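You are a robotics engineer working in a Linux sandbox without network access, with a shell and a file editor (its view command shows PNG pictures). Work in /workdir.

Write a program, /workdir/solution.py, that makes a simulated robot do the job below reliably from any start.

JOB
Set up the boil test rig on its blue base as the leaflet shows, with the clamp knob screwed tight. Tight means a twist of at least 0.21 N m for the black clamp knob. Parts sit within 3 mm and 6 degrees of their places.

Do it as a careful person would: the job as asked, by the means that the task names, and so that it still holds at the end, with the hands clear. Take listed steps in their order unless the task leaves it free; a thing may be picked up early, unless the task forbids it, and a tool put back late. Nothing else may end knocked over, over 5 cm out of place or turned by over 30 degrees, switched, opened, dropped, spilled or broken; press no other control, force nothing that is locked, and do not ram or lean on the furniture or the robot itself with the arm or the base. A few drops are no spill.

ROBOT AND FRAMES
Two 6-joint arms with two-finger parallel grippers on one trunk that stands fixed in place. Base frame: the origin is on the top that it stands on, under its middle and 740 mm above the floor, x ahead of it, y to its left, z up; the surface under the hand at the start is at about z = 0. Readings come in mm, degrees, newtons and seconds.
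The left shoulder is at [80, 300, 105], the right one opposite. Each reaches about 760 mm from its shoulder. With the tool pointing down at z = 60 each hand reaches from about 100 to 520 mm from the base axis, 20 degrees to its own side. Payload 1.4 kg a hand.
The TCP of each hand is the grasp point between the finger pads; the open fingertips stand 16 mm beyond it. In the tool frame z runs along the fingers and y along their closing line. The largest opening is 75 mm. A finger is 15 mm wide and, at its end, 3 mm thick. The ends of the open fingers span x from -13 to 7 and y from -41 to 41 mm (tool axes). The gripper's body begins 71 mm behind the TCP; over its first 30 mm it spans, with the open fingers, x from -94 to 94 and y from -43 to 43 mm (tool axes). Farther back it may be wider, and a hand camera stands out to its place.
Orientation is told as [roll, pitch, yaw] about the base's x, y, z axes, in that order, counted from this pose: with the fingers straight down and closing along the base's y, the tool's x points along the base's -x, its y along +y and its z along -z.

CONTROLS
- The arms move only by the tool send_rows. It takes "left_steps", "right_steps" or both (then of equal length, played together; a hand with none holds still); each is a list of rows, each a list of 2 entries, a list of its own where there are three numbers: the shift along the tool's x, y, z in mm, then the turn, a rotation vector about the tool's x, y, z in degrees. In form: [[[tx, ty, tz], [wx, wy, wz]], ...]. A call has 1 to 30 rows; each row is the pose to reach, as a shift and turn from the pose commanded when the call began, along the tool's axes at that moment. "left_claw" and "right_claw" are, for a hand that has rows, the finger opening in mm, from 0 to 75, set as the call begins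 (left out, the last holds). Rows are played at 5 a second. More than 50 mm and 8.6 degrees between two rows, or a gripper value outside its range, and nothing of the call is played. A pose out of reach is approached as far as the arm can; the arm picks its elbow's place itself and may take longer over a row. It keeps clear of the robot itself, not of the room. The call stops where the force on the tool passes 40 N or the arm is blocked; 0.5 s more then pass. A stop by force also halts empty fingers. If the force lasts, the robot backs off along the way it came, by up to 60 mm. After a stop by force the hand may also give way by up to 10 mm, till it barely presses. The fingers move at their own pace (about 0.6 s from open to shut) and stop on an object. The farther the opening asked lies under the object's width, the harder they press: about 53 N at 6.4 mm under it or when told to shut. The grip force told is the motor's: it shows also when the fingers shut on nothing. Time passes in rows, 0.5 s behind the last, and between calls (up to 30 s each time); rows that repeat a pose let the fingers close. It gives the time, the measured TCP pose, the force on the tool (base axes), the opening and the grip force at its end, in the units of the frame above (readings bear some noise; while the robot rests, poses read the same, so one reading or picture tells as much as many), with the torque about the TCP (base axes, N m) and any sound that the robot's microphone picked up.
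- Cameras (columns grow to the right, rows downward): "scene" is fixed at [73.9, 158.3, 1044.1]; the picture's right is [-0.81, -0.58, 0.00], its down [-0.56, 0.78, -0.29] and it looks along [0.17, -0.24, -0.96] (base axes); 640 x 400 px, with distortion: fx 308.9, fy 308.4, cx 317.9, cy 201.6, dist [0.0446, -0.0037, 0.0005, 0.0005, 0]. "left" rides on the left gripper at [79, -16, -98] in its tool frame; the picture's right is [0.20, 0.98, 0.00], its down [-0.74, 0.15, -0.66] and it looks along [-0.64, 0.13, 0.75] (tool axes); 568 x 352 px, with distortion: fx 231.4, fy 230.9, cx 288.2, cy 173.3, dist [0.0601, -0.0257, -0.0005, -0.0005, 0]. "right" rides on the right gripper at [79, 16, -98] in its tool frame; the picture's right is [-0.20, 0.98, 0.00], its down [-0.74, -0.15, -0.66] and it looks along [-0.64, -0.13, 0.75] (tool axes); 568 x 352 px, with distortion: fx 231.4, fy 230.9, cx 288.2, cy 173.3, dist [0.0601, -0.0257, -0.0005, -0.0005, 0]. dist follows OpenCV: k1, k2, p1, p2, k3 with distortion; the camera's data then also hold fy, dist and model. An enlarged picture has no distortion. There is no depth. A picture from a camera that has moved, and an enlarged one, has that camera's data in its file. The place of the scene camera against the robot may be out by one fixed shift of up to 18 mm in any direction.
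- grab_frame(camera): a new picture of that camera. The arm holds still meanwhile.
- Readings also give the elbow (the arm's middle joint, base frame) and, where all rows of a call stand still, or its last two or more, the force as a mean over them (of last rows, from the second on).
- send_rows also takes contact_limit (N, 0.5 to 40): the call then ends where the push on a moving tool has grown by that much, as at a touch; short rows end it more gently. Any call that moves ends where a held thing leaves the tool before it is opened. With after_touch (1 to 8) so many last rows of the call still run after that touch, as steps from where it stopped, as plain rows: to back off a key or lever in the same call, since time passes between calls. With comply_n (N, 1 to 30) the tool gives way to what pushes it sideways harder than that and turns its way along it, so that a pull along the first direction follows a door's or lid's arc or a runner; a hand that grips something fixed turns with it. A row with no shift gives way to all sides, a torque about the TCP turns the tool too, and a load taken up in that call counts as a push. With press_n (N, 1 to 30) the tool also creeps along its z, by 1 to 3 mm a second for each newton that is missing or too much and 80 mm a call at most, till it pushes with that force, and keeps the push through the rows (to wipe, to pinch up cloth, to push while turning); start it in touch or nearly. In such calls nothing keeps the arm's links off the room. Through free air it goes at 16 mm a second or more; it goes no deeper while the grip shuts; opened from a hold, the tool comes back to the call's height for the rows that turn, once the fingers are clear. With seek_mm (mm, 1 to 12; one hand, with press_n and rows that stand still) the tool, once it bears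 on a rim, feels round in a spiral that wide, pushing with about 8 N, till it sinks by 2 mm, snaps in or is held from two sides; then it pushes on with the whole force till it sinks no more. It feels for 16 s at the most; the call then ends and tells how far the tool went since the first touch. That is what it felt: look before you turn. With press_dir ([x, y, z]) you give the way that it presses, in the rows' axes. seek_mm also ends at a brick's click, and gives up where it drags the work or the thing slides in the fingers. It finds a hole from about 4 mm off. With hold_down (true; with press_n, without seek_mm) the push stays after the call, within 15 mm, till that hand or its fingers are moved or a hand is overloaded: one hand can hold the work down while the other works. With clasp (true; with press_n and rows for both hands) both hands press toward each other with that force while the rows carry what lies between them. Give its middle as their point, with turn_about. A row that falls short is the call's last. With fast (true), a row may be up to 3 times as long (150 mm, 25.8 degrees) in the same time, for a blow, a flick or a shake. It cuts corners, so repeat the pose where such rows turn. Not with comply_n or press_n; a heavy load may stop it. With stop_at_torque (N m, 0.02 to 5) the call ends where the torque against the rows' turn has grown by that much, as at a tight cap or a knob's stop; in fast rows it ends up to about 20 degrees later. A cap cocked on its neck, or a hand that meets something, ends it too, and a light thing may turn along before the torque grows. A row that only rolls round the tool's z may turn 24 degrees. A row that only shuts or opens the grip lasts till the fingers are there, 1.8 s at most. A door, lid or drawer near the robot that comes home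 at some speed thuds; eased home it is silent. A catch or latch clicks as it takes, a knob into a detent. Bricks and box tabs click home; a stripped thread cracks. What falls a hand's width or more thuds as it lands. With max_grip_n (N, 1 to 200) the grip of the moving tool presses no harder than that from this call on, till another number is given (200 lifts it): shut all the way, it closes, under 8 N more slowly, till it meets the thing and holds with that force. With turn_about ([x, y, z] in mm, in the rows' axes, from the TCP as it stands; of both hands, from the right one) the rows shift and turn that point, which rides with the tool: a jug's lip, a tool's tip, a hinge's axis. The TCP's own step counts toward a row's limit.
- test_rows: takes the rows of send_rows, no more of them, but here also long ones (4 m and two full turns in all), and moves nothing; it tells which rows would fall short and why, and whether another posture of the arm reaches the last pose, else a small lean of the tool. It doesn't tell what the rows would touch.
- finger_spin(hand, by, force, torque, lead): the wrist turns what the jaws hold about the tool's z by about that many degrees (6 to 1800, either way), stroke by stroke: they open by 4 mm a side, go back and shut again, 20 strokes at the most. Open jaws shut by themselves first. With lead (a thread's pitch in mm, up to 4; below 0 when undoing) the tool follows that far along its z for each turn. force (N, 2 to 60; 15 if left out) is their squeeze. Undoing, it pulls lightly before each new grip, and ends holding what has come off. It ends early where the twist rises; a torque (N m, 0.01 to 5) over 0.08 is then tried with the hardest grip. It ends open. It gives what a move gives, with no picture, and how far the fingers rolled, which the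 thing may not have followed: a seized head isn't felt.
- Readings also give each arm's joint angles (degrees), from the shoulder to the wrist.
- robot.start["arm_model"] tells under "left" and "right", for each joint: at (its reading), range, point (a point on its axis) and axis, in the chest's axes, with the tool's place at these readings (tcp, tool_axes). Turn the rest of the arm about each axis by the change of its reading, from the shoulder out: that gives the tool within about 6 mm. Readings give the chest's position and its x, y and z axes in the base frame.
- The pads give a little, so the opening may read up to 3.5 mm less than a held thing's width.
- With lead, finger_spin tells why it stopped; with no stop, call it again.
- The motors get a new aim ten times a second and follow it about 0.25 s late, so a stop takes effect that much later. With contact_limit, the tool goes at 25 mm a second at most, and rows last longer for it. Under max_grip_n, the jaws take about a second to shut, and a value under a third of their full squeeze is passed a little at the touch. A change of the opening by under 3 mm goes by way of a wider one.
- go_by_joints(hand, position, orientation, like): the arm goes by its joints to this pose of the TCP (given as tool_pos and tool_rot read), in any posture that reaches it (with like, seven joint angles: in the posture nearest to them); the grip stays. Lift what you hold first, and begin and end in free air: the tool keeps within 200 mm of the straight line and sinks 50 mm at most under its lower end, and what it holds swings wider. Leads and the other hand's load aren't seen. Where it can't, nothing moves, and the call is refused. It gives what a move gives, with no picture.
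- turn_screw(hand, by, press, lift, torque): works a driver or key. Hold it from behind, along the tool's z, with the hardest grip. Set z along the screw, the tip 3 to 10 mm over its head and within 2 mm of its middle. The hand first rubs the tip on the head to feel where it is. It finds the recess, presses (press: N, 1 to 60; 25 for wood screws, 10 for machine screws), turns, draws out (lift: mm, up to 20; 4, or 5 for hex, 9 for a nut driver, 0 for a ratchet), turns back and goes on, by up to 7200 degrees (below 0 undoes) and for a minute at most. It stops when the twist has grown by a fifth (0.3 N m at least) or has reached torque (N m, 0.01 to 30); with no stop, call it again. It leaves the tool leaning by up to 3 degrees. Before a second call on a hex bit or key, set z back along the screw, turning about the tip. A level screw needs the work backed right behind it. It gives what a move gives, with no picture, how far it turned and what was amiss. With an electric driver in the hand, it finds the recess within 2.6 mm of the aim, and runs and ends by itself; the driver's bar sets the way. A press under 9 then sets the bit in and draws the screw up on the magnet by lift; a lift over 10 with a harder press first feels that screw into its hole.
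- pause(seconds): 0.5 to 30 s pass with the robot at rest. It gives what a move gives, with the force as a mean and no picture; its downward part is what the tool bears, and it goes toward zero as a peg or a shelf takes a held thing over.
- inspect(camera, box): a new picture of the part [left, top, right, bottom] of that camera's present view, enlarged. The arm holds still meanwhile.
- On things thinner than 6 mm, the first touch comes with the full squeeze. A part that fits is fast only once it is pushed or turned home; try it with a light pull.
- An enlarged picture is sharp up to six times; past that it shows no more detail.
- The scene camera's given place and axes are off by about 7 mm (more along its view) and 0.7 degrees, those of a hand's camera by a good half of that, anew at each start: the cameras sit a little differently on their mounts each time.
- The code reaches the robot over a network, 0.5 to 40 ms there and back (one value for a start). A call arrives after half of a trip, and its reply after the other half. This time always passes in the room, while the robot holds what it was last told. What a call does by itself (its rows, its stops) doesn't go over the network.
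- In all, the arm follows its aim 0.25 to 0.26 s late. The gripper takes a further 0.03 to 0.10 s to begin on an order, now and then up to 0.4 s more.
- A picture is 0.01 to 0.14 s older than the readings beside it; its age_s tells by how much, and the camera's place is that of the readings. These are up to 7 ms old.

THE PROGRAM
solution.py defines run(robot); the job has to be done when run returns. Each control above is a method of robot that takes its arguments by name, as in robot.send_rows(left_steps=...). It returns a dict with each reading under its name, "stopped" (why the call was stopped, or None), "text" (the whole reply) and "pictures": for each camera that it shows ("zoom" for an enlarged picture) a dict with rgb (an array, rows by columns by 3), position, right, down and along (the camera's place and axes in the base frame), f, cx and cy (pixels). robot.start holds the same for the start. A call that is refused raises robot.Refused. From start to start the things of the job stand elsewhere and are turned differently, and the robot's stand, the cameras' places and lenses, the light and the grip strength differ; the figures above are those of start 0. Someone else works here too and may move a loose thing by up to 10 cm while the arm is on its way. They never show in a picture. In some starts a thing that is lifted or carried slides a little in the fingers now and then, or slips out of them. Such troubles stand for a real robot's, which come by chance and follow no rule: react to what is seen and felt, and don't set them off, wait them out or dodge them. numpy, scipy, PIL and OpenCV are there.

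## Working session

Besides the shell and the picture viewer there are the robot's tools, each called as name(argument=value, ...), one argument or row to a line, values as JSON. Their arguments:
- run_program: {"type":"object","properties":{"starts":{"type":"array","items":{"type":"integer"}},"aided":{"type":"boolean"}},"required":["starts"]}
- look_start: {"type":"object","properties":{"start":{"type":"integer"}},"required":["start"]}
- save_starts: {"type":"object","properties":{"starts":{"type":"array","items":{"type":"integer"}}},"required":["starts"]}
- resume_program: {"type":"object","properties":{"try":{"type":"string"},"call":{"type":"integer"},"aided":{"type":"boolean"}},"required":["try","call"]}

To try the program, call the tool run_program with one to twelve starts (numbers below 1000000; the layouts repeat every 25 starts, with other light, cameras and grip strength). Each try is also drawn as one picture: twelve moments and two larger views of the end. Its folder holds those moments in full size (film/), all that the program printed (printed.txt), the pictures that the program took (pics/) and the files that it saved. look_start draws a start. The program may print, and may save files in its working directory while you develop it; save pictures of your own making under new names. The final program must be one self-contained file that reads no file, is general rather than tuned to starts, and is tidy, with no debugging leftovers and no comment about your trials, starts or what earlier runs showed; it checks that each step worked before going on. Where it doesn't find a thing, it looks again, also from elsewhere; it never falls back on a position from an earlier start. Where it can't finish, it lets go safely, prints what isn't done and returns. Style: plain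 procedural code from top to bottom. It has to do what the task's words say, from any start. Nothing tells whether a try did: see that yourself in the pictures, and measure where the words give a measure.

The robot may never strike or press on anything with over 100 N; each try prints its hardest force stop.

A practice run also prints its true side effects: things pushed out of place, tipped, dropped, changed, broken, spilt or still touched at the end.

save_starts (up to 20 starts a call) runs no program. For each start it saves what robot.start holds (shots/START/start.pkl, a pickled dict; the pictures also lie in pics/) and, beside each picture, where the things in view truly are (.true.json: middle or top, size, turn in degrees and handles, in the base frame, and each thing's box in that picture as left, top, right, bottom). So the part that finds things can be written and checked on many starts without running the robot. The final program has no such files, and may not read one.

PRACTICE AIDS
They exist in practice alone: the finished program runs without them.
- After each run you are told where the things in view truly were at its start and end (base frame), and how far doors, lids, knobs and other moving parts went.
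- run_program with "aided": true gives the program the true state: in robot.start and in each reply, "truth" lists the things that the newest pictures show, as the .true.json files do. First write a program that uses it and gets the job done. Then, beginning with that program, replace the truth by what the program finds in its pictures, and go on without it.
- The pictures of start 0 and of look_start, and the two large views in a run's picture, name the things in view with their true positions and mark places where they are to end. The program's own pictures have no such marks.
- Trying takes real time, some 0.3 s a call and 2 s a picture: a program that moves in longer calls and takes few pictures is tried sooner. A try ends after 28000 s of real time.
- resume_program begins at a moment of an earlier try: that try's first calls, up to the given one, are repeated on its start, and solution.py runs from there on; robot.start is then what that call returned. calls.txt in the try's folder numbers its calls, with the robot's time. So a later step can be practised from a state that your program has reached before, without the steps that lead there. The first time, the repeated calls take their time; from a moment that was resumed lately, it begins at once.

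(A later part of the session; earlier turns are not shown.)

View /workdir/w/a.png

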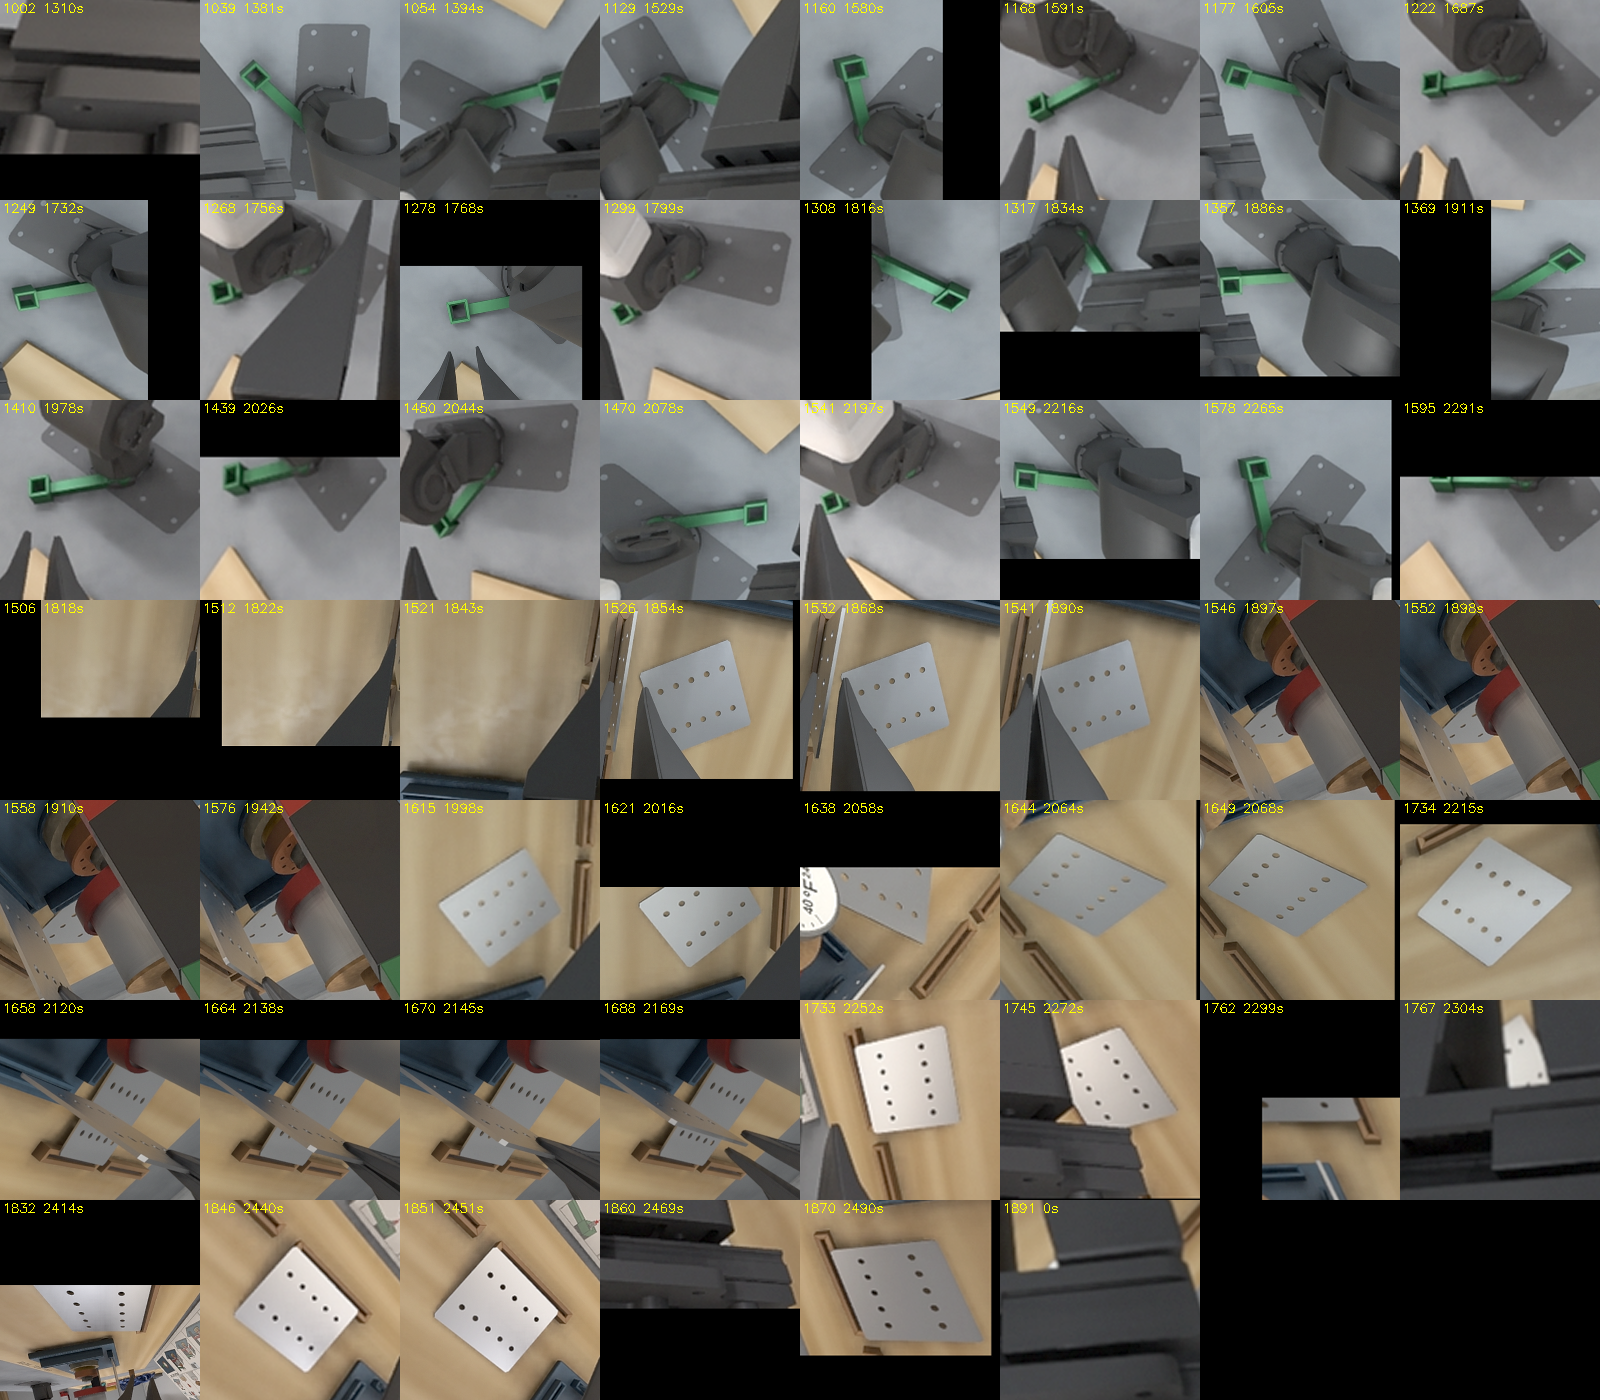

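```bash
cd /workdir; ls; wc -l src/*.py; cmp solution.py w/solution_043.py && echo same; nproc
```

```text
exp
mk.sh
pics
runs
shots
solution.py
src
start0
w
   187 src/a_kin.py
    96 src/b_mesh.py
   174 src/c_fit.py
   179 src/d_parts.py
   184 src/e_space.py
   207 src/f_motion.py
   296 src/g_view.py
   246 src/h_survey.py
   254 src/i_plan.py
   696 src/j_hand.py
    14 src/z_run.py
  2533 total
same
2
```

```bash
cd /workdir; cat src/d_parts.py src/e_space.py
```

```text
# ---------------------------------------------------------------- the parts
# Each kind has a mesh to see it by, blocks to keep clear of, and grips as (point, turn, width, merit).

def block(centre, half, corner=0.0, R=np.eye(3)):
    return pose(centre, R), np.array(half, float), corner


def box(low, high):
    return block(np.add(low, high) / 2, np.subtract(high, low) / 2)


def drum(radius, bottom, top, at=(0, 0)):
    return block([*at, (bottom + top) / 2], [radius, radius, (top - bottom) / 2], radius)


def moved(T, blocks):
    return [(T @ P, half, corner) for P, half, corner in blocks]


def grips(width, heights, along=(0,), headings=(0,), merit=0.0):
    """The first height holds best; each one after it is a little worse."""
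    return [(np.array([x, 0.0, z]), turn(Z * h), width, merit - 0.5 * i)
            for i, z in enumerate(heights) for x in along for h in headings]


def by_ends(length, at=(0, 0, 0)):
    return [(np.array(at, float), turn(X * side), length, -4.0) for side in (90, -90)]


def skin_of(shape, spacing):
    """Points along a shape's sharp edges, about that far apart."""
    a, b = shape["V"][shape["ends"][shape["fold"]]].transpose(1, 0, 2)
    points = np.vstack([np.linspace(u, v, 2 + int(2 * norm(u - v) / spacing)) for u, v in zip(a, b)])
    return points[np.unique(np.floor(points / spacing), axis=0, return_index=True)[1]]


def kind(name, solids, blocks=(), holds=(), turns=1, flips=False, rests=(0,)):
    """turns: how often it maps on itself about its axis (24 when round); rests: the tilts that it can lie at."""
    shape = {**mesh(*solids), "round": turns == ROUND}
    same = pose(R=spin(Z, np.arange(turns) * 360.0 / turns))
    periods = [360 / (1 + flips) if tilt % 180 else 1 if turns == ROUND else 360 / turns for tilt in rests]
    lies = [spin(Z, np.arange(0, period, 7.5)) @ turn(X * tilt) for tilt, period in zip(rests, periods)]
    star = np.vstack([np.eye(3), -np.eye(3)])
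    core = np.vstack([np.zeros((0, 3))] + [apply(P, 0.6 * half * star) for P, half, _ in blocks])
    return Record(name=name, solids=solids, shape=shape, blocks=list(blocks), grips=list(holds), rests=rests,
                  lies=np.vstack(lies), same=np.concatenate([same, same @ pose(R=turn(Y * 180))]) if flips else same,
                  middle=shape["middle"], radius=shape["radius"], foot=Z * shape["V"][:, 2].min(),
                  skin=skin_of(shape, 7.0), core=core, outlines={}, holds={})


def usual_height(kind):
    return np.ptp(kind.skin @ kind.lies[0][2])


def sleeve(half):
    profile = [(9.3, -half), (11.5, -half), (11.5, half), (9.3, half), (7.6, half - 1.8), (7.6, 1.8 - half)]
    return square(profile, closed=True)


def slot(at, across):
    profile = [(47.2, 1.8, 14), (50.1, 4.85, 14), (50.1, 4.85, 28), (49, 2.7, 28), (47.2, 1.8, 26)]
    return prism([(b, a, z) if across else (a, b, z) for a, b, z in profile], at, closed=True)


ROUND = 24
STOVE, POST, BACK_SLOT, SIDE_SLOT = (-5, 22), (-5, -68), (55, 22), (-5, 88)

BASE_SOLIDS = [
    prism([(67 - back, 100 - back, z)
           for back, z in ((1.4, 4.3), (0.4, 4.7), (0, 5.7), (0, 12.5), (0.4, 13.5), (1.4, 13.9))]),
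    lathe([(29.2, 14), (31.5, 14), (31.5, 17.5), (30.2, 17.5), (29.2, 16.5)], STOVE, closed=True),
    square([(7, 14), (7, 166.3), (4.5, 171.5)], POST), lathe([(3.7, 171.5), (3.7, 185), (2.7, 186)], POST, sides=16),
    slot(SIDE_SLOT, False), slot(BACK_SLOT, True)]
BASE = kind("blue base", BASE_SOLIDS,
            [box((-67, -100, 0), (67, 100, 14)), drum(32, 14, 18, STOVE), box((-12, -75, 14), (2, -61, 171)),
             drum(4, 171, 186, POST), box((-55, 83, 14), (45, 93, 28)), box((50, -28, 14), (60, 72, 28))])
BENCH = mesh(*BASE_SOLIDS, prism([(150, 380, -9), (150, 380, 0)], (30, 0)))
TILE = kind("heat tile", [lathe([(26.5, -7), (28, -5.4), (28, 7), (21.9, 7), (20.9, 0.5)])],
            [drum(28, -7, 7)], grips(56, (3, 4.5, 6, 7.5)) + grips(56, (-2, -4.5), merit=-4), ROUND, rests=(0, 180))
BURNER = kind("burner", [lathe([(19, -11), (20, -10), (20, 9.1), (19, 11), (13.05, 11), (11.8, 9), (11.8, -8)])],
              [drum(20, -11, 11)], grips(40, (3, 5, 7, 9)) + by_ends(22), ROUND, rests=(0, 90, 180))
WICK = kind("wick", [lathe([(10, -15), (11, -14), (11, 14), (10, 15)])],
            [drum(11, -15, 15)], grips(22, (8, 10.5, 12, 13.5)) + by_ends(30), ROUND, True, (0, 90))
SIMMER = kind("simmer ring",
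              [lathe([(21.5, -6), (23, -6), (23, 5), (22, 6), (13.1, 6), (13.1, 2), (21.5, 2)], closed=True)],
              [drum(23, -6, 6)], grips(46, (1.5, 3, 4.5, 6)) + grips(46, (-2, -4.5), merit=-4), ROUND, rests=(0, 180))
SPACER = kind("spacer", [sleeve(29.5)], [block((0, 0, 0), (11.5, 11.5, 29.5))],
              grips(23, (19, 23, 26)) + by_ends(59), 4, True, (0, 90))
POT_RING = kind("pot ring", [
    sleeve(10), prism([(23.5, 6, -10), (23.5, 6, 2)], (34.9, 0)),
    lathe([(21.5, -10), (33, -10), (33, 2), (30.5, 2), (29.5, 1), (29.5, -7.5), (21.5, -7.5)], (90, 0), closed=True)],
    [block((0, 0, 0), (11.5, 11.5, 10)), box((11, -6, -10), (58, 6, 2)), drum(33, -10, 2, (90, 0))],
    grips(23, (2, 5, -3), headings=(0, 180)) + grips(12, (-2, 0.5), (22, 34), (0, 180), -0.5)
    + grips(66, (-1.5,), (90,), range(0, 360, 30), -3), rests=(0, 180))
POT = kind("pot", [lathe([(26, -25), (28, -23), (28, 25), (26.5, 25), (26.5, -23)])],
           [drum(28, -25, 25)], grips(56, (14, 18)) + by_ends(50), ROUND, rests=(0, 90, 180))
LID = kind("lid", [lathe([(23.5, -8.5), (25, -3), (29, -3), (29, 0), (13, 0), (13, 8.5),
                          (9, 8.5), (7.5, 7), (7.5, -8.5)], closed=True)],
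           [drum(25, -8.5, -3), drum(29, -3, 0), drum(13, 0, 8.5)],
           grips(26, (6, 7.5, 9, 10.5)) + grips(58, (-1.5, 1, -4), merit=-4), ROUND, rests=(0, 180))
BUNG = kind("bung",
            [lathe([(6.8, -8.5), (7.4, -0.4), (11, -0.4), (11, 8.5), (6.3, 8.5), (3.9, 4), (3.9, -8.5)], closed=True)],
            [drum(7.4, -8.5, -0.4), drum(11, -0.4, 8.5)],
            grips(22, (4, 6, 7.5, 9, 10.5)) + grips(22, (2, 0.5), merit=-1), ROUND, rests=(0, 63, 90, 180))
PROBE_ARM = kind("probe arm", [
    sleeve(10), prism([(35.8, 5.9, -10), (35.8, 5.9, 1.6)], (47.2, 0)),
    lathe([(3, -10), (8.9, -10), (8.9, 2), (5.3, 2), (3, -2)], (90, 0), closed=True, sides=24)],
    [block((0, 0, 0), (11.5, 11.5, 10)), box((11, -6, -10), (82, 6, 2)), drum(9, -10, 2, (90, 0))],
    grips(23, (2, 5, -3), headings=(0, 180)) + grips(12, (-2, 0.5), (24, 40), (0, 180), -0.5)
    + grips(18, (-1.5,), (90,), range(0, 360, 30), -3) + by_ends(12, (30, 0, -4)), rests=(0, 90, 180, 270))
KNOB = kind("knob", [lathe([(4.3, 0), (4.3, -11), (9.6, -11), (9.6, -3), (15.7, -3), (15.7, 10), (14.9, 11)])],
            [drum(10, -11, -3), drum(16, -3, 11)], grips(32, (4, 6, 8)), ROUND, rests=(0, 53, 90, 180))
THERMOMETER = kind("thermometer", [lathe([(0.5, -44), (1.6, -39), (1.6, 32), (21, 32), (21, 43.5)])],
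                   [drum(2, -44, 32), drum(21, 32, 44)],
                   grips(42, (38, 40)) + grips(42, (35, 33.5), merit=-4), ROUND, rests=(90, 76, 180))
SCREEN = kind("draft screen", [prism([(43, 1, -45), (46, 1, -42), (46, 1, 42), (43, 1, 45)])],
              [block((0, 0, 0), (46, 1, 45))],
              grips(2, (33, 38)) + grips(2, (33, 38), (-20, 20), merit=-0.7)
              + grips(2, (33, 38), (-36, 36), merit=-2), 2)
LEAFLET = kind("leaflet", [placed(pose(R=turn(Y * 27)), prism([(0.5, 210, 0), (0.5, 210, 297)]))],
               [block((68, 0, 132), (5, 212, 152), R=turn(Y * 27)), box((0, -212, 0), (193, 212, 12))])

FLAT = (TILE, SIMMER, LID, POT_RING, PROBE_ARM)
LEAFLET_ROOM = block((260, 0, 132), (8, 600, 150), R=turn(Y * 27))

# The bench's fixed furniture, from the point on the board under the middle of the blue base.
BOARD = box((-120, -380, -9), (180, 380, 0))
FURNITURE = [box((102, 122, 0), (120, 228, 15)), box((102, 247, 0), (120, 353, 15)), drum(15, 0, 43, (110, -330)),
             box((405, -1500, 0), (900, 1500, 900)), box((-900, 605, 0), (900, 900, 900)),
             box((-900, -1500, 650), (900, 1500, 900))]

HOLDERS = [pose((111, y, 45), turn(Z * 90)) for y in (175, 300)]


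def step(part, onto, at, entry, yaw=0, drop=0):
    """A part, what takes it, and where; entry is how far it goes in, drop how far it may slide home by itself."""
    return Record(kind=part, onto=onto, seat=pose(at, turn(Z * yaw)), entry=entry, drop=drop, cost=0.0)


def slanted(upright, angle):
    """A screen's step with the screen tipped in its plane; let go with a corner in the slot, it swings home."""
    side = np.sign(angle)
    tipped = shifted(turned(np.eye(4), Y * angle, (43 * side, 0, -45)),
                     -side * np.interp(abs(angle), (8, 29), (0.8, 6.1)) * X)
    return Record(**{**vars(upright), "seat": upright.seat @ tipped, "place": upright.place @ tipped,
                     "cost": 3 + abs(angle) / 3})


LEAFLET_STEPS = [
    step(TILE, BASE, (*STOVE, 21), 4),
    step(BURNER, TILE, (0, 0, 11.5), 7),
    step(WICK, BURNER, (0, 0, 8), 18),
    step(SIMMER, BURNER, (0, 0, 9), 13),
    step(SPACER, BASE, (*POST, 43.5), 158, drop=40),
    step(POT_RING, BASE, (*POST, 83), 99, yaw=90, drop=20),
    step(SPACER, BASE, (*POST, 122.5), 79),
    step(POT, POT_RING, (90, 0, 17.5), 10),
    step(LID, POT, (0, 0, 28), 6),
    step(BUNG, LID, (0, 0, 8.9), 8),
    step(PROBE_ARM, BASE, (*POST, 162), 20, yaw=90),
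    step(KNOB, BASE, (*POST, 191), 7),
    step(THERMOMETER, PROBE_ARM, (90, 0, -30), 76),
    step(SCREEN, BASE, (*BACK_SLOT, 59), 14, yaw=90),
    step(SCREEN, BASE, (*SIDE_SLOT, 59), 14)]

PLACES = {BASE: np.eye(4)}
for each in LEAFLET_STEPS:
    each.place = PLACES[each.kind] = PLACES[each.onto] @ each.seat
    each.upright = each
    each.slanted = [slanted(each, side * angle) for angle in (8, 15, 22, 29) for side in (1, -1) if each.kind is SCREEN]

# Colours against the grey table, on the log scale: brightness, red less green, green less blue.
COLOURS = {TILE: (0.34, 0.13, 0.24), BURNER: (-0.15, 0.29, 0.67), WICK: (0.5, 0.06, 0.12), SIMMER: (0.08, 0.47, 0.44),
           SPACER: (-0.7, 0.05, 0.1), POT_RING: (-0.55, 0.78, 0.18), POT: (-0.1, 0.04, 0.05), LID: (0.0, 0.27, 0.35),
           BUNG: (-0.15, 0.65, 0.46), PROBE_ARM: (-0.38, -0.44, 0.41), KNOB: (-0.45, 0.03, 0.04),
           THERMOMETER: (-0.1, 0.08, 0.1)}
GROUND_COLOURS = np.array([(0, 0, 0), (0.18, 0.19, 0.27), (-0.19, -0.16, -0.17)])


# ---------------------------------------------------------------- the robot's body and the room around it
# The robot is a set of balls (x, y, z, radius); all that it must keep clear of is a list of blocks.

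def beads(a, b, radius, count):
    return np.column_stack([np.linspace(a, b, count), np.full(count, float(radius))])


FINGER_SECTIONS = np.array([(16, -5, -0.45, 2.25), (-10.6, -29, 0.4, 7.1), (-27, -42, 1.2, 14), (-49, -85, 2.3, 23),
                            (-64, -95, 2.5, 26)])
PINCH = np.array([1.0, 0.0, 10.0])
WIDEST = 75.0


def finger_beads(z):
    back, inner, outer = (np.interp(-z, -FINGER_SECTIONS[:, 0], column) for column in FINGER_SECTIONS.T[1:])
    r = (outer - inner) / 2
    return beads((7 - r, inner + r, z), (back + r, inner + r, z), r, 2 + int((7 - back - 2 * r) / max(1.7 * r, 4.5)))


FINGER_BALLS = np.vstack([finger_beads(z) for z in (14.6, 10, 5, -1, -8, -16, -25, -36, -48, -60)])
PALM_BALLS = np.vstack([beads((x, -32, -72), (x, 32, -72), 21, 4) for x in (-78, -55, -32, -9)]
                       + [beads((x, -42, -60), (x, 42, -60), 7, 8) for x in (-91, 4)]
                       + [beads((-44, 0, -100), (-44, 0, -190), 33, 4)])
LINK_BALLS = {1: beads((0, 0, 150), (0, 0, 264), 50, 4), 2: beads((5, 0, 50), (215, 0, 60), 47, 6),
              3: np.array([(0, 0, 0, 46), (35, 0, 45, 38), (74, 0, 56, 42), (74, 0, 0, 38.0)])}
MAST = [drum(52, 0, 48, (-5, 0)), drum(40, 48, 130, (-10, 0)), block((-88, 0, 330), (28, 28, 250), 28, turn(-Y * 18.6)),
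        box((-220, -90, 560), (-30, 90, 800))]
FOOT_BLOCKS = [box((-40, -102, 0), (38, 102, 7)), drum(46, 0, 150, (6, 0))]
FOOT_ZONE = np.vstack([balls for y in (-300, 300)
                       for balls in (beads((68, y - 79, 38), (68, y + 79, 38), 35, 7), [(60, y, 107, 50)])])
SHOULDER_ZONE = np.array([(-9, 0, 2, 57), (-14, 0, 45, 52), (-10, 0, 90, 48), (0, 0, 135, 45.0)])
TABLE = box((-2000, -2000, -500), (2000, 2000, 0))


def gripper_mesh(opening):
    finger = loft([[(7, opening / 2 + outer, z), (back, opening / 2 + outer, z), (back, opening / 2 + inner, z),
                    (7, opening / 2 + inner, z)] for z, back, inner, outer in FINGER_SECTIONS[::-1]])
    other = finger[0] * [1, -1, 1], finger[1][:, ::-1]
    return mesh(finger, other, prism([(52, 48, -88), (52, 48, -56)], (-43, 0)),
                lathe([(30, -200), (30, -88)], (-44, 0), sides=8))


def hand_balls(arm, opening):
    """The fingers, and the palm with its camera, in the tool's frame."""
    finger = FINGER_BALLS + [0, opening / 2, 0, 0]
    camera = arm.given_mount[:3, 3] - 13 * arm.given_mount[:3, 2]
    return [np.vstack([finger, finger * [1, -1, 1, 1]]),
            np.vstack([PALM_BALLS, beads((-14, 0, -120), camera - 8 * Z, 11, 8), [(*camera, 21)]])]


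def link_balls(frames):
    return np.concatenate([apply(frames[k], balls[:, :3]) for k, balls in LINK_BALLS.items()], -2), \
        np.concatenate([balls[:, 3] for balls in LINK_BALLS.values()])


def ball_gap(centres, radii, balls):
    """How far each set of balls, given by centres and radii, keeps from these other balls."""
    centres = centres.astype(np.float32)
    squares = (centres ** 2).sum(-1)[..., None] - 2 * centres @ balls[:, :3].T + (balls[:, :3] ** 2).sum(1)
    return ((np.sqrt(np.abs(squares)) - balls[:, 3]).min(-1) - radii).min(-1)


def own_clearance(arm, q):
    """How far the hand keeps from the zones round the feet and shoulders that the robot will not enter."""
    frames = chain(arm.foot, q)
    back = inverse(frames[-1])
    feet, shoulder = apply(back, FOOT_ZONE[:, :3]), apply(back @ frames[1], SHOULDER_ZONE[:, :3])
    return ball_gap(np.concatenate([feet, shoulder], -2), np.r_[FOOT_ZONE[:, 3], SHOULDER_ZONE[:, 3]], arm.hull)


def arm_blocks(arm, q, opening=WIDEST):
    """An arm in that posture, as something for the other arm to keep clear of."""
    frames = chain(arm.foot, q)
    half = opening / 2
    palm = [box((-95, -half - 28, -92), (10, half + 28, -30)), box((-45, -half - 15, -30), (8, half + 15, 17)),
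            drum(32, -200, -88, (-44, 0)), box((-14, -32, -132), (104, 32, -92))]
    return moved(frames[-1], palm) + [drum(r, p[2] - r, p[2] + r, p[:2]) for p, r in zip(*link_balls(frames))]


def stacked(blocks):
    frames, halves, corners = (np.array(column, np.float32) for column in zip(*blocks))
    return frames[:, :3, 3], frames[:, :3, :3], halves, corners, (np.abs(frames[:, :3, :3]) @ halves[..., None])[..., 0]


def from_corner(a, b):
    """The distance from a square corner of what lies a and b outside its two sides; inside, it is below zero."""
    return np.sqrt(np.maximum(a, 0) ** 2 + np.maximum(b, 0) ** 2) + np.minimum(np.maximum(a, b), 0)


def clearance(balls, radii, stack, enough):
    """How far each set of balls (sets x balls x 3) keeps from the stacked blocks, counted up to enough."""
    centres, axes, halves, corners, extents = stack
    balls, radii = balls.astype(np.float32), np.asarray(radii, np.float32)
    low, high = (balls - radii[..., None]).min(1) - enough, (balls + radii[..., None]).max(1) + enough
    pairs = np.argwhere(((low[:, None] < centres + extents) & (high[:, None] > centres - extents)).all(2))
    least = np.full(len(balls), float(enough))
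    for first in range(0, len(pairs), 1000):
        i, k = pairs[first:first + 1000].T
        out = np.abs((balls[i] - centres[k, None]) @ axes[k]) - halves[k, None]
        a, b, up = out[..., 0] + corners[k, None], out[..., 1] + corners[k, None], out[..., 2]
        far = from_corner(from_corner(a, b) - corners[k, None], up)
        np.minimum.at(least, i, (far - radii).min(1))
    return least


def arm_clearance(arm, q, groups, stack, enough):
    """How far the arm and the groups of balls on its tool keep from the blocks, in each posture."""
    frames = chain(arm.foot, q)
    sets = [link_balls(frames)] + [(apply(frames[-1], group[:, :3]), group[:, 3]) for group in groups]
    return np.min([clearance(balls, radii, stack, enough) for balls, radii in sets], 0)


def supports(job):
    return [TABLE] + (moved(job.bench, [BOARD]) if job.base else [])


def obstacles(job, *without):
    """All that stands on or around the bench, the arms aside."""
    blocks = MAST + [b for arm in job.arms.values() for b in moved(arm.foot, FOOT_BLOCKS)]
    if job.base:
        blocks += moved(job.bench, FURNITURE + ([] if job.leaflet else [LEAFLET_ROOM]))
    return blocks + [b for thing in job.things if not thing.held and thing not in without
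                     for b in moved(thing.pose, thing.kind.blocks)]


def other_arm(job, arm):
    return job.arms["left" if arm.hand == "right" else "right"]


# ---------------------------------------------------------------- paths

SWEEP = np.array([7.0, 7.0, 6.0, 4.5, 3.5, 2.5])
MARGIN = 14.0
OVER_LOOSE_PARTS = box((-2000, -2000, -500), (2000, 2000, 62))


def sweep(a, b):
    """About how many millimetres the hand sweeps between two postures."""
    return np.linalg.norm((a - b) * SWEEP, axis=-1)


def find_path(job, arm, start, goal, groups, stack):
    """Postures from start to goal, high over the bench, with free ways between; margins shrink near the ends."""
    ends, stacks = np.array([start, goal]), (stack, stacked([OVER_LOOSE_PARTS]))
    at_ends = np.array([arm_clearance(arm, ends, groups, blocks, MARGIN) for blocks in stacks])
    least_room = min(2, room_of(arm, ends).min() - 0.5)
    raised = shifted(chain(arm.foot, ends)[-1], np.array([20, 45, 90])[:, None, None] * Z)
    above = solve_joints(arm.foot, raised).reshape(-1, 6)

    def free(q, grace):
        need = np.minimum((at_ends[:, None] + 0.12 * np.maximum(sweep(q[:, None], ends) - grace, 0)).min(2), MARGIN) - 1
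        kept = [arm_clearance(arm, q, groups, blocks, MARGIN) for blocks in stacks]
        return (kept >= need).all(0) & (room_of(arm, q) >= least_room)

    def passable(a, b, grace):
        return free(np.linspace(a, b, 3 + int(sweep(a, b) / 14))[1:-1], grace).all()

    if passable(start, goal, 0):
        return ends
    for count, grace in ((120, 0), (250, 0), (300, 60)):
        mix, tuck = job.dice.uniform(-0.3, 1.3, (count, 1)).clip(0, 1), job.dice.uniform(0, 1, (count, 1)) ** 2
        nodes = start + mix * (goal - start)
        nodes += tuck * (arm.home - nodes) * [0, 1, 1, 0.5, 0.5, 0] + job.dice.normal(size=(count, 6)) * 50 / SWEEP
        nodes = np.vstack([above, np.clip(nodes, LOWEST + 8, HIGHEST - 8)])
        nodes = np.vstack([ends, nodes[free(nodes, grace)]])
        lengths, sound = sweep(nodes[:, None], nodes) + 30, set()
        for _ in range(count):
            before = dijkstra(lengths, indices=1, return_predecessors=True)[1]
            if before[0] < 0:
                break
            route = [0]
            while route[-1] != 1:
                route.append(before[route[-1]])
            for a, b in zip(route, route[1:]):
                if (a, b) not in sound and not passable(nodes[a], nodes[b], grace):
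                    lengths[a, b] = lengths[b, a] = np.inf
                    break
                sound.add((a, b))
            else:
                return nodes[route]
    arm.barred += [goal] * int(sweep(goal, arm.home) > 100)
    raise Trouble(f"no free way for the {arm.hand} arm")
```

```bash
cd /workdir; cat src/h_survey.py
```

```text
# ---------------------------------------------------------------- finding the loose parts

PLATE = BASE.blocks[0]


def beyond(job, points, flat):
    """How far the points lie outside the board or the plate, along its x and y."""
    frame = (job.bench if flat is BOARD else job.base.pose) @ flat[0]
    return np.abs(apply(inverse(frame), points)[..., :2]) - flat[1][:2]


def rim_of(flat):
    P, half, _ = flat
    return [(shifted(P, side * (half + 1) * axis - Z), half * (1 - axis) + 2 * axis - Z, 0.0)
            for axis in (X, Y) for side in (-1, 1)]


def known_blocks(job, *without):
    """All that is accounted for; after a setback a part may have come to lie on the plate, so only its rim is."""
    if not job.setbacks:
        return obstacles(job, *without)
    return obstacles(job, job.base, *without) + moved(job.base.pose, BASE.blocks[1:] + rim_of(PLATE))


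def ground_height(job, points):
    return sum(2 * flat[1][2] * np.clip(-0.3 - beyond(job, points, flat).max(-1) / 3, 0, 1) for flat in (BOARD, PLATE))


def settled(job, kind, T, eye):
    """The poses moved along the line of sight till the part touches what is under it."""
    for _ in range(2):
        skin, way = apply(T, kind.skin), eye - apply(T, kind.middle)
        T = shifted(T, way / way[..., 2:] * (ground_height(job, skin) - skin[..., 2]).max(-1, keepdims=True))
    return T


def leanings(job, spot, radius):
    """The turns by which a part at this spot may lean off the board's edge."""
    out, turns = beyond(job, spot, BOARD), [np.eye(3)]
    for k in np.flatnonzero((np.abs(out) < radius) & (out.max() < radius)):
        outward = job.bench[:3, k] * np.sign(apply(inverse(job.bench @ BOARD[0]), spot)[k])
        turns += [turn(np.cross(Z, outward) * angle) for angle in (8, 16, 25)]
    return np.array(turns)


def colours_around(job, pic, middle):
    """Lines of sight on a grid around the point, and the colours that they meet, freed of the light's cast."""
    eye, steps = pic["pose"][:3, 3], np.linspace(-65, 65, 40)
    rays = middle - eye + np.stack(np.meshgrid(steps, steps), -1).reshape(-1, 2) @ pic["pose"][:3, :2].T
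    rays = np.vstack([middle - eye, rays[in_frame(pic, rays @ pic["pose"][:3, :3])]])
    tones = sample(pic["tone"], project(pic, rays @ pic["pose"][:3, :3])[None])[0]
    colours = tones @ np.array([[1 / 3, 1, 0], [1 / 3, -1, 1], [1 / 3, 0, -1]])
    under = GROUND_COLOURS[np.round(ground_height(job, on_ground(eye, rays)) / 11).astype(int)]
    return Record(eye=eye, rays=rays, colours=colours - np.median(colours - under, 0))


def on_ground(eye, rays):
    return eye - unit(rays) * (eye[2] - 3) / np.minimum(unit(rays)[..., 2:], -0.1)


def colour_miss(kind, colours):
    return np.linalg.norm((colours - COLOURS[kind]) / ((0.4, 0.07, 0.11) + 0.14 * np.abs(COLOURS[kind])), axis=-1)


def colour_under(kind, T, grid):
    on = hidden(kind.shape, apply(inverse(T), grid.eye), apply(inverse(T), grid.eye + 2 * grid.rays))
    return np.median(grid.colours[on], 0) if on.any() else np.full(3, 9.0)


def fit_lying(job, pic, kind, T):
    """Fit a part that lies on the bench."""
    C = pic["pose"]
    per_mm = pic["f"] / norm(apply(T, kind.middle) - C[:3, 3])
    pixels = per_mm * max(4, kind.radius / 7)
    for reach in ((pixels, pixels / 2), (pixels / 3, max(2.0, 0.7 * per_mm))):
        T = settled(job, kind, T, C[:3, 3])
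        tilt = 8 if len(leanings(job, apply(T, kind.middle), kind.radius)) > 1 else 2
        back = np.kron(np.eye(2), T[:3, :3])
        fit = fit_pose(kind.shape, T, [(pic, C, [])], back.T @ held_by((6, 6, 1.5), (tilt, tilt, 8)) @ back, reach, 260)
        T = fit.pose
    return fit


def guesses_at(job, pic, kind, seed):
    """A few unlike poses near the seed at which the kind's edges match best."""
    eye, span = pic["pose"][:3, 3], kind.radius + 8
    turns = (leanings(job, seed, 1.6 * kind.radius)[:, None] @ kind.lies).reshape(-1, 3, 3)
    poses = settled(job, kind, pose(seed - turns @ kind.middle, turns), eye)
    top = from_above(pic, seed, 2.3 * span, max(kind.radius / 50, 0.5))
    found = best_shifts(top, kind, inverse(top["pose"]) @ poses, span / top["scale"], 2)
    scores, shifts = (np.array(column) for column in zip(*found))
    poses = shifted(poses, shifts @ top["pose"][:3, :2].T * (eye - apply(poses, kind.middle))[:, 2:] / top["f"])
    skins, guesses = apply(poses, kind.skin[::5]), []
    while len(guesses) < 6 and scores.max() > 0:
        guesses.append(poses[scores.argmax()])
        scores[np.linalg.norm(skins - skins[scores.argmax()], axis=2).mean(1) < 0.2 * kind.radius] = 0
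    return guesses


def overlaps(job, kind, T):
    """Would a part at this pose take up the room of something known?"""
    return clearance(apply(T, kind.core)[None], [0.0], stacked(obstacles(job, job.base)), 1)[0] < 0


def fits_at(job, pic, grid, seed, kinds):
    """All fits near the seed that account well for the picture's edges and the grid's colours."""
    near, fits = np.linalg.norm(grid.rays - grid.rays[0], axis=1) < 26, []
    for kind in kinds:
        if (colour_miss(kind, grid.colours[near]) < 2).sum() > 3:
            for T in guesses_at(job, pic, kind, seed):
                if colour_miss(kind, colour_under(kind, T, grid)) < 4:
                    fit = fit_lying(job, pic, kind, T)
                    fit.kind, fit.miss = kind, colour_miss(kind, colour_under(kind, fit.pose, grid))
                    fit.tipped = abs(angle_between(fit.pose[:3, 2], Z) - angle_between(kind.lies[0][:, 2], Z))
                    fit.trust = (1, 0.8, 0.7)[round(fit.tipped / 90)] / (1 + fit.miss ** 2 / 5)
                    fit.belief = fit.trust * (fit.share - CHANCE) * fit.in_view ** 0.5
                    fits.append(fit)
    return [fit for fit in fits if fit.in_view > min(fit.kind.radius / 45, 0.4) and fit.trust * fit.evidence > 17
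            and fit.belief > 0.11 and not overlaps(job, fit.kind, fit.pose)]


def identify(job, arm, seed, kinds):
    """Look closely at the seed; gives the fit and kind that best account for its edges and colours, or None.

    A part that stands before the leaflet shows its top against it. That counts too, if the rest of it agrees.
    """
    whole = look(job, arm, corners_around(seed, (100, 100, 0)))
    pic = with_clear_cells(job, whole, rim_of(BOARD))
    grid = colours_around(job, pic, seed)
    fits = fits_at(job, pic, grid, seed, kinds)
    if job.leaflet and clearance(seed[None, None], [0.0], stacked(moved(job.leaflet.pose, LEAFLET.blocks)), 80)[0] < 80:
        tall = [kind for kind in kinds if usual_height(kind) > 25]
        for fit in fits_at(job, with_clear_cells(job, whole, [], job.leaflet), grid, seed, tall):
            rest_of_it = fit_pose(fit.kind.shape, fit.pose, [(pic, pic["pose"], [])], held_by(0.1, 0.1), (2,))
            if fit.tipped < 20 and fit.in_view > 0.6 and rest_of_it.share > 0.55 and rest_of_it.in_view > 0.15:
                fits.append(fit)
    return max(fits, key=lambda fit: fit.trust * fit.evidence * (1.5 if lacking(job, fit.kind) else 1), default=None)


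def on_show(job, pic, points, blocks):
    """Which points does the picture show, with neither the arms nor these blocks in the way?"""
    eye, arm, other = pic["pose"][:3, 3], pic["arm"], other_arm(job, pic["arm"])
    seen = in_frame(pic, apply(inverse(pic["pose"]), points), 0)
    shape, tool = pic["grippers"][HANDS.index(arm.hand)]
    seen[seen] = ~hidden(shape, apply(inverse(tool), eye), apply(inverse(tool), points[seen]))
    arms = present_blocks(job, other) + arm_blocks(arm, posture(job, arm))[4:]
    seen[seen] = ~blocked(eye, points[seen], blocks + arms)
    return seen


def with_clear_cells(job, pic, board_parts, *without):
    uv = np.stack(np.meshgrid(*(np.arange(0, size, CELL) for size in pic["size"]), indexing="ij"), -1) + (CELL - 1) / 2
    rays = np.concatenate([uv - pic["centre"], np.full(uv.shape[:2] + (1,), pic["f"])], -1) @ pic["pose"][:3, :3].T
    points = on_ground(pic["pose"][:3, 3], rays)
    clear = on_bench(job, points)
    clear[clear] = on_show(job, pic, points[clear], known_blocks(job, *without) + moved(job.bench, board_parts))
    return {**pic, "clear": cv2.erode(clear.astype(np.uint8), np.ones((2, 2))) > 0}


def on_bench(job, points):
    x, y, _ = np.moveaxis(points - job.bench[1, 3] * Y, -1, 0)
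    return (x > -45) & (x < job.bench[0, 3] + 400) & (y > -575) & (y < 600)


def seeds_in(job, pic):
    """Places on the bench where sharp edges run several ways and nothing known accounts for them, strongest first."""
    eye = pic["pose"][:3, 3]
    corners = [block(corner, (5, 5, 4)) for corner in corners_around(BOARD[0][:3, 3], BOARD[1] * (1, 1, 0))[::2]]
    top = from_above(with_clear_cells(job, pic, corners), np.append(eye[:2], 14), min(1.6 * eye[2], 480), 1.5)
    shown = cv2.erode((top["shown"] & (elevation(eye - top["spots"]) > 32)).astype(np.uint8), np.ones((3, 3)))
    sharp = top["tone"] - cv2.GaussianBlur(top["tone"], (0, 0), 2.0)
    gx, gy = (cv2.Sobel(sharp, cv2.CV_32F, dx, 1 - dx, scale=0.25) for dx in (1, 0))
    xx, xy, yy = (gx * gx).sum(2), (gx * gy).sum(2), (gy * gy).sum(2)
    xx, xy, yy = [cv2.GaussianBlur(part * shown / (xx + yy + 0.07 ** 2), (0, 0), 8) for part in (xx, xy, yy)]
    crossing = (xx + yy - np.hypot(xx - yy, 2 * xy)) / 2
    peaks = (crossing == cv2.dilate(crossing, np.ones((21, 21)))) & (crossing > 0.055)
    return top["spots"][peaks][np.argsort(-crossing[peaks])]


def loose(job, kind=None):
    return [thing for thing in job.things if not thing.seated and not thing.held and kind in (None, thing.kind)]


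def lacking(job, kind):
    """Are more of this kind wanted than are known to lie about?"""
    return len(loose(job, kind)) < [step.kind for step in LEAFLET_STEPS[len(job.mounted):]].count(kind)


def scan(job, arm, doubted=None):
    """Take in anew all loose parts that this hand's camera shows, and the doubted one; gives the picture."""
    wide, wanted = look(job, arm), [step.kind for step in LEAFLET_STEPS[len(job.mounted):]]
    eye, kinds = wide["pose"][:3, 3], [kind for kind in COLOURS if kind in wanted]
    job.things = [thing for thing in job.things if thing.seated or thing.kind in wanted]
    stale = [thing for thing in loose(job) if thing is doubted or (
        thing.kind in kinds and elevation(eye - thing.pose[:3, 3]) > 40
        and on_show(job, wide, apply(thing.pose, 1.15 * thing.kind.skin), obstacles(job, thing)).all())]
    job.things = [thing for thing in job.things if thing not in stale]
    known, unnamed = len(job.things), []
    for seed in seeds_in(job, wide):
        named = [b for thing in job.things[known:] for b in moved(thing.pose, thing.kind.blocks)]
        if not blocked(eye, np.array([2 * seed - eye]), named)[0]:
            fit = identify(job, arm, seed, kinds)
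            if fit:
                new_thing(job, fit.kind, fit.pose, fit.belief)
            else:
                unnamed.append(2 * seed - eye)
    for thing in stale:
        if all(norm(thing.pose[:3, 3] - other.pose[:3, 3]) > 20 for other in job.things[known:]):
            fit = identify(job, arm, apply(thing.pose, thing.kind.middle), [thing.kind])
            if fit:
                new_thing(job, fit.kind, fit.pose, fit.belief)
            elif blocked(eye, np.reshape(unnamed, (-1, 3)), moved(thing.pose, thing.kind.blocks)).any():
                job.things.append(thing)
    return wide


def bench_spots(job):
    """A grid over the part of the table where loose things can lie within reach."""
    spots = np.array([(x, y, 15.0) for x in range(-10, 640, 25) for y in range(-525, 576, 25)]) + job.bench[1, 3] * Y
    spots[:, 2] = np.maximum(ground_height(job, spots) + 6, 15)
    near = np.min([np.linalg.norm(spots - foot[:3, 3], axis=1) for foot in FOOT.values()], 0) < 600
    return spots[near & (clearance(spots[:, None], [0.0], stacked(known_blocks(job, *loose(job))), 20) > 12)]


def survey(job, spots, done, side=0 * X):
    """Look over the spots, view by view, till done() holds; side tilts the choice of views to one side."""
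    while len(spots) and not done():
        apart = np.linalg.norm(spots[:, None] - spots, axis=2)
        middle = spots[((apart < 150).sum(1) - np.linalg.norm(spots - job.base.pose[:3, 3], axis=1) / 12).argmax()]
        away = np.linalg.norm(spots - middle, axis=1)

        def liking(arm, q, eyes):
            ways = eyes - middle
            off_range = np.abs(np.linalg.norm(ways, axis=1) - 400)
            return np.minimum(elevation(ways), 72) / 12 - off_range / 100 + 4 * unit(ways) @ side

        try:
            points = job.dice.permutation(spots[away < 190])[:24]
            arm = take_view(job, best_views(job, list(job.arms.values()), points, liking, checks=10))
            pic = scan(job, arm)
            seen = on_show(job, pic, spots, obstacles(job, *loose(job))) & (elevation(pic["pose"][:3, 3] - spots) > 40)
        except Trouble:
            seen = away < 80
        spots = spots[~seen & (away > 45)]
```

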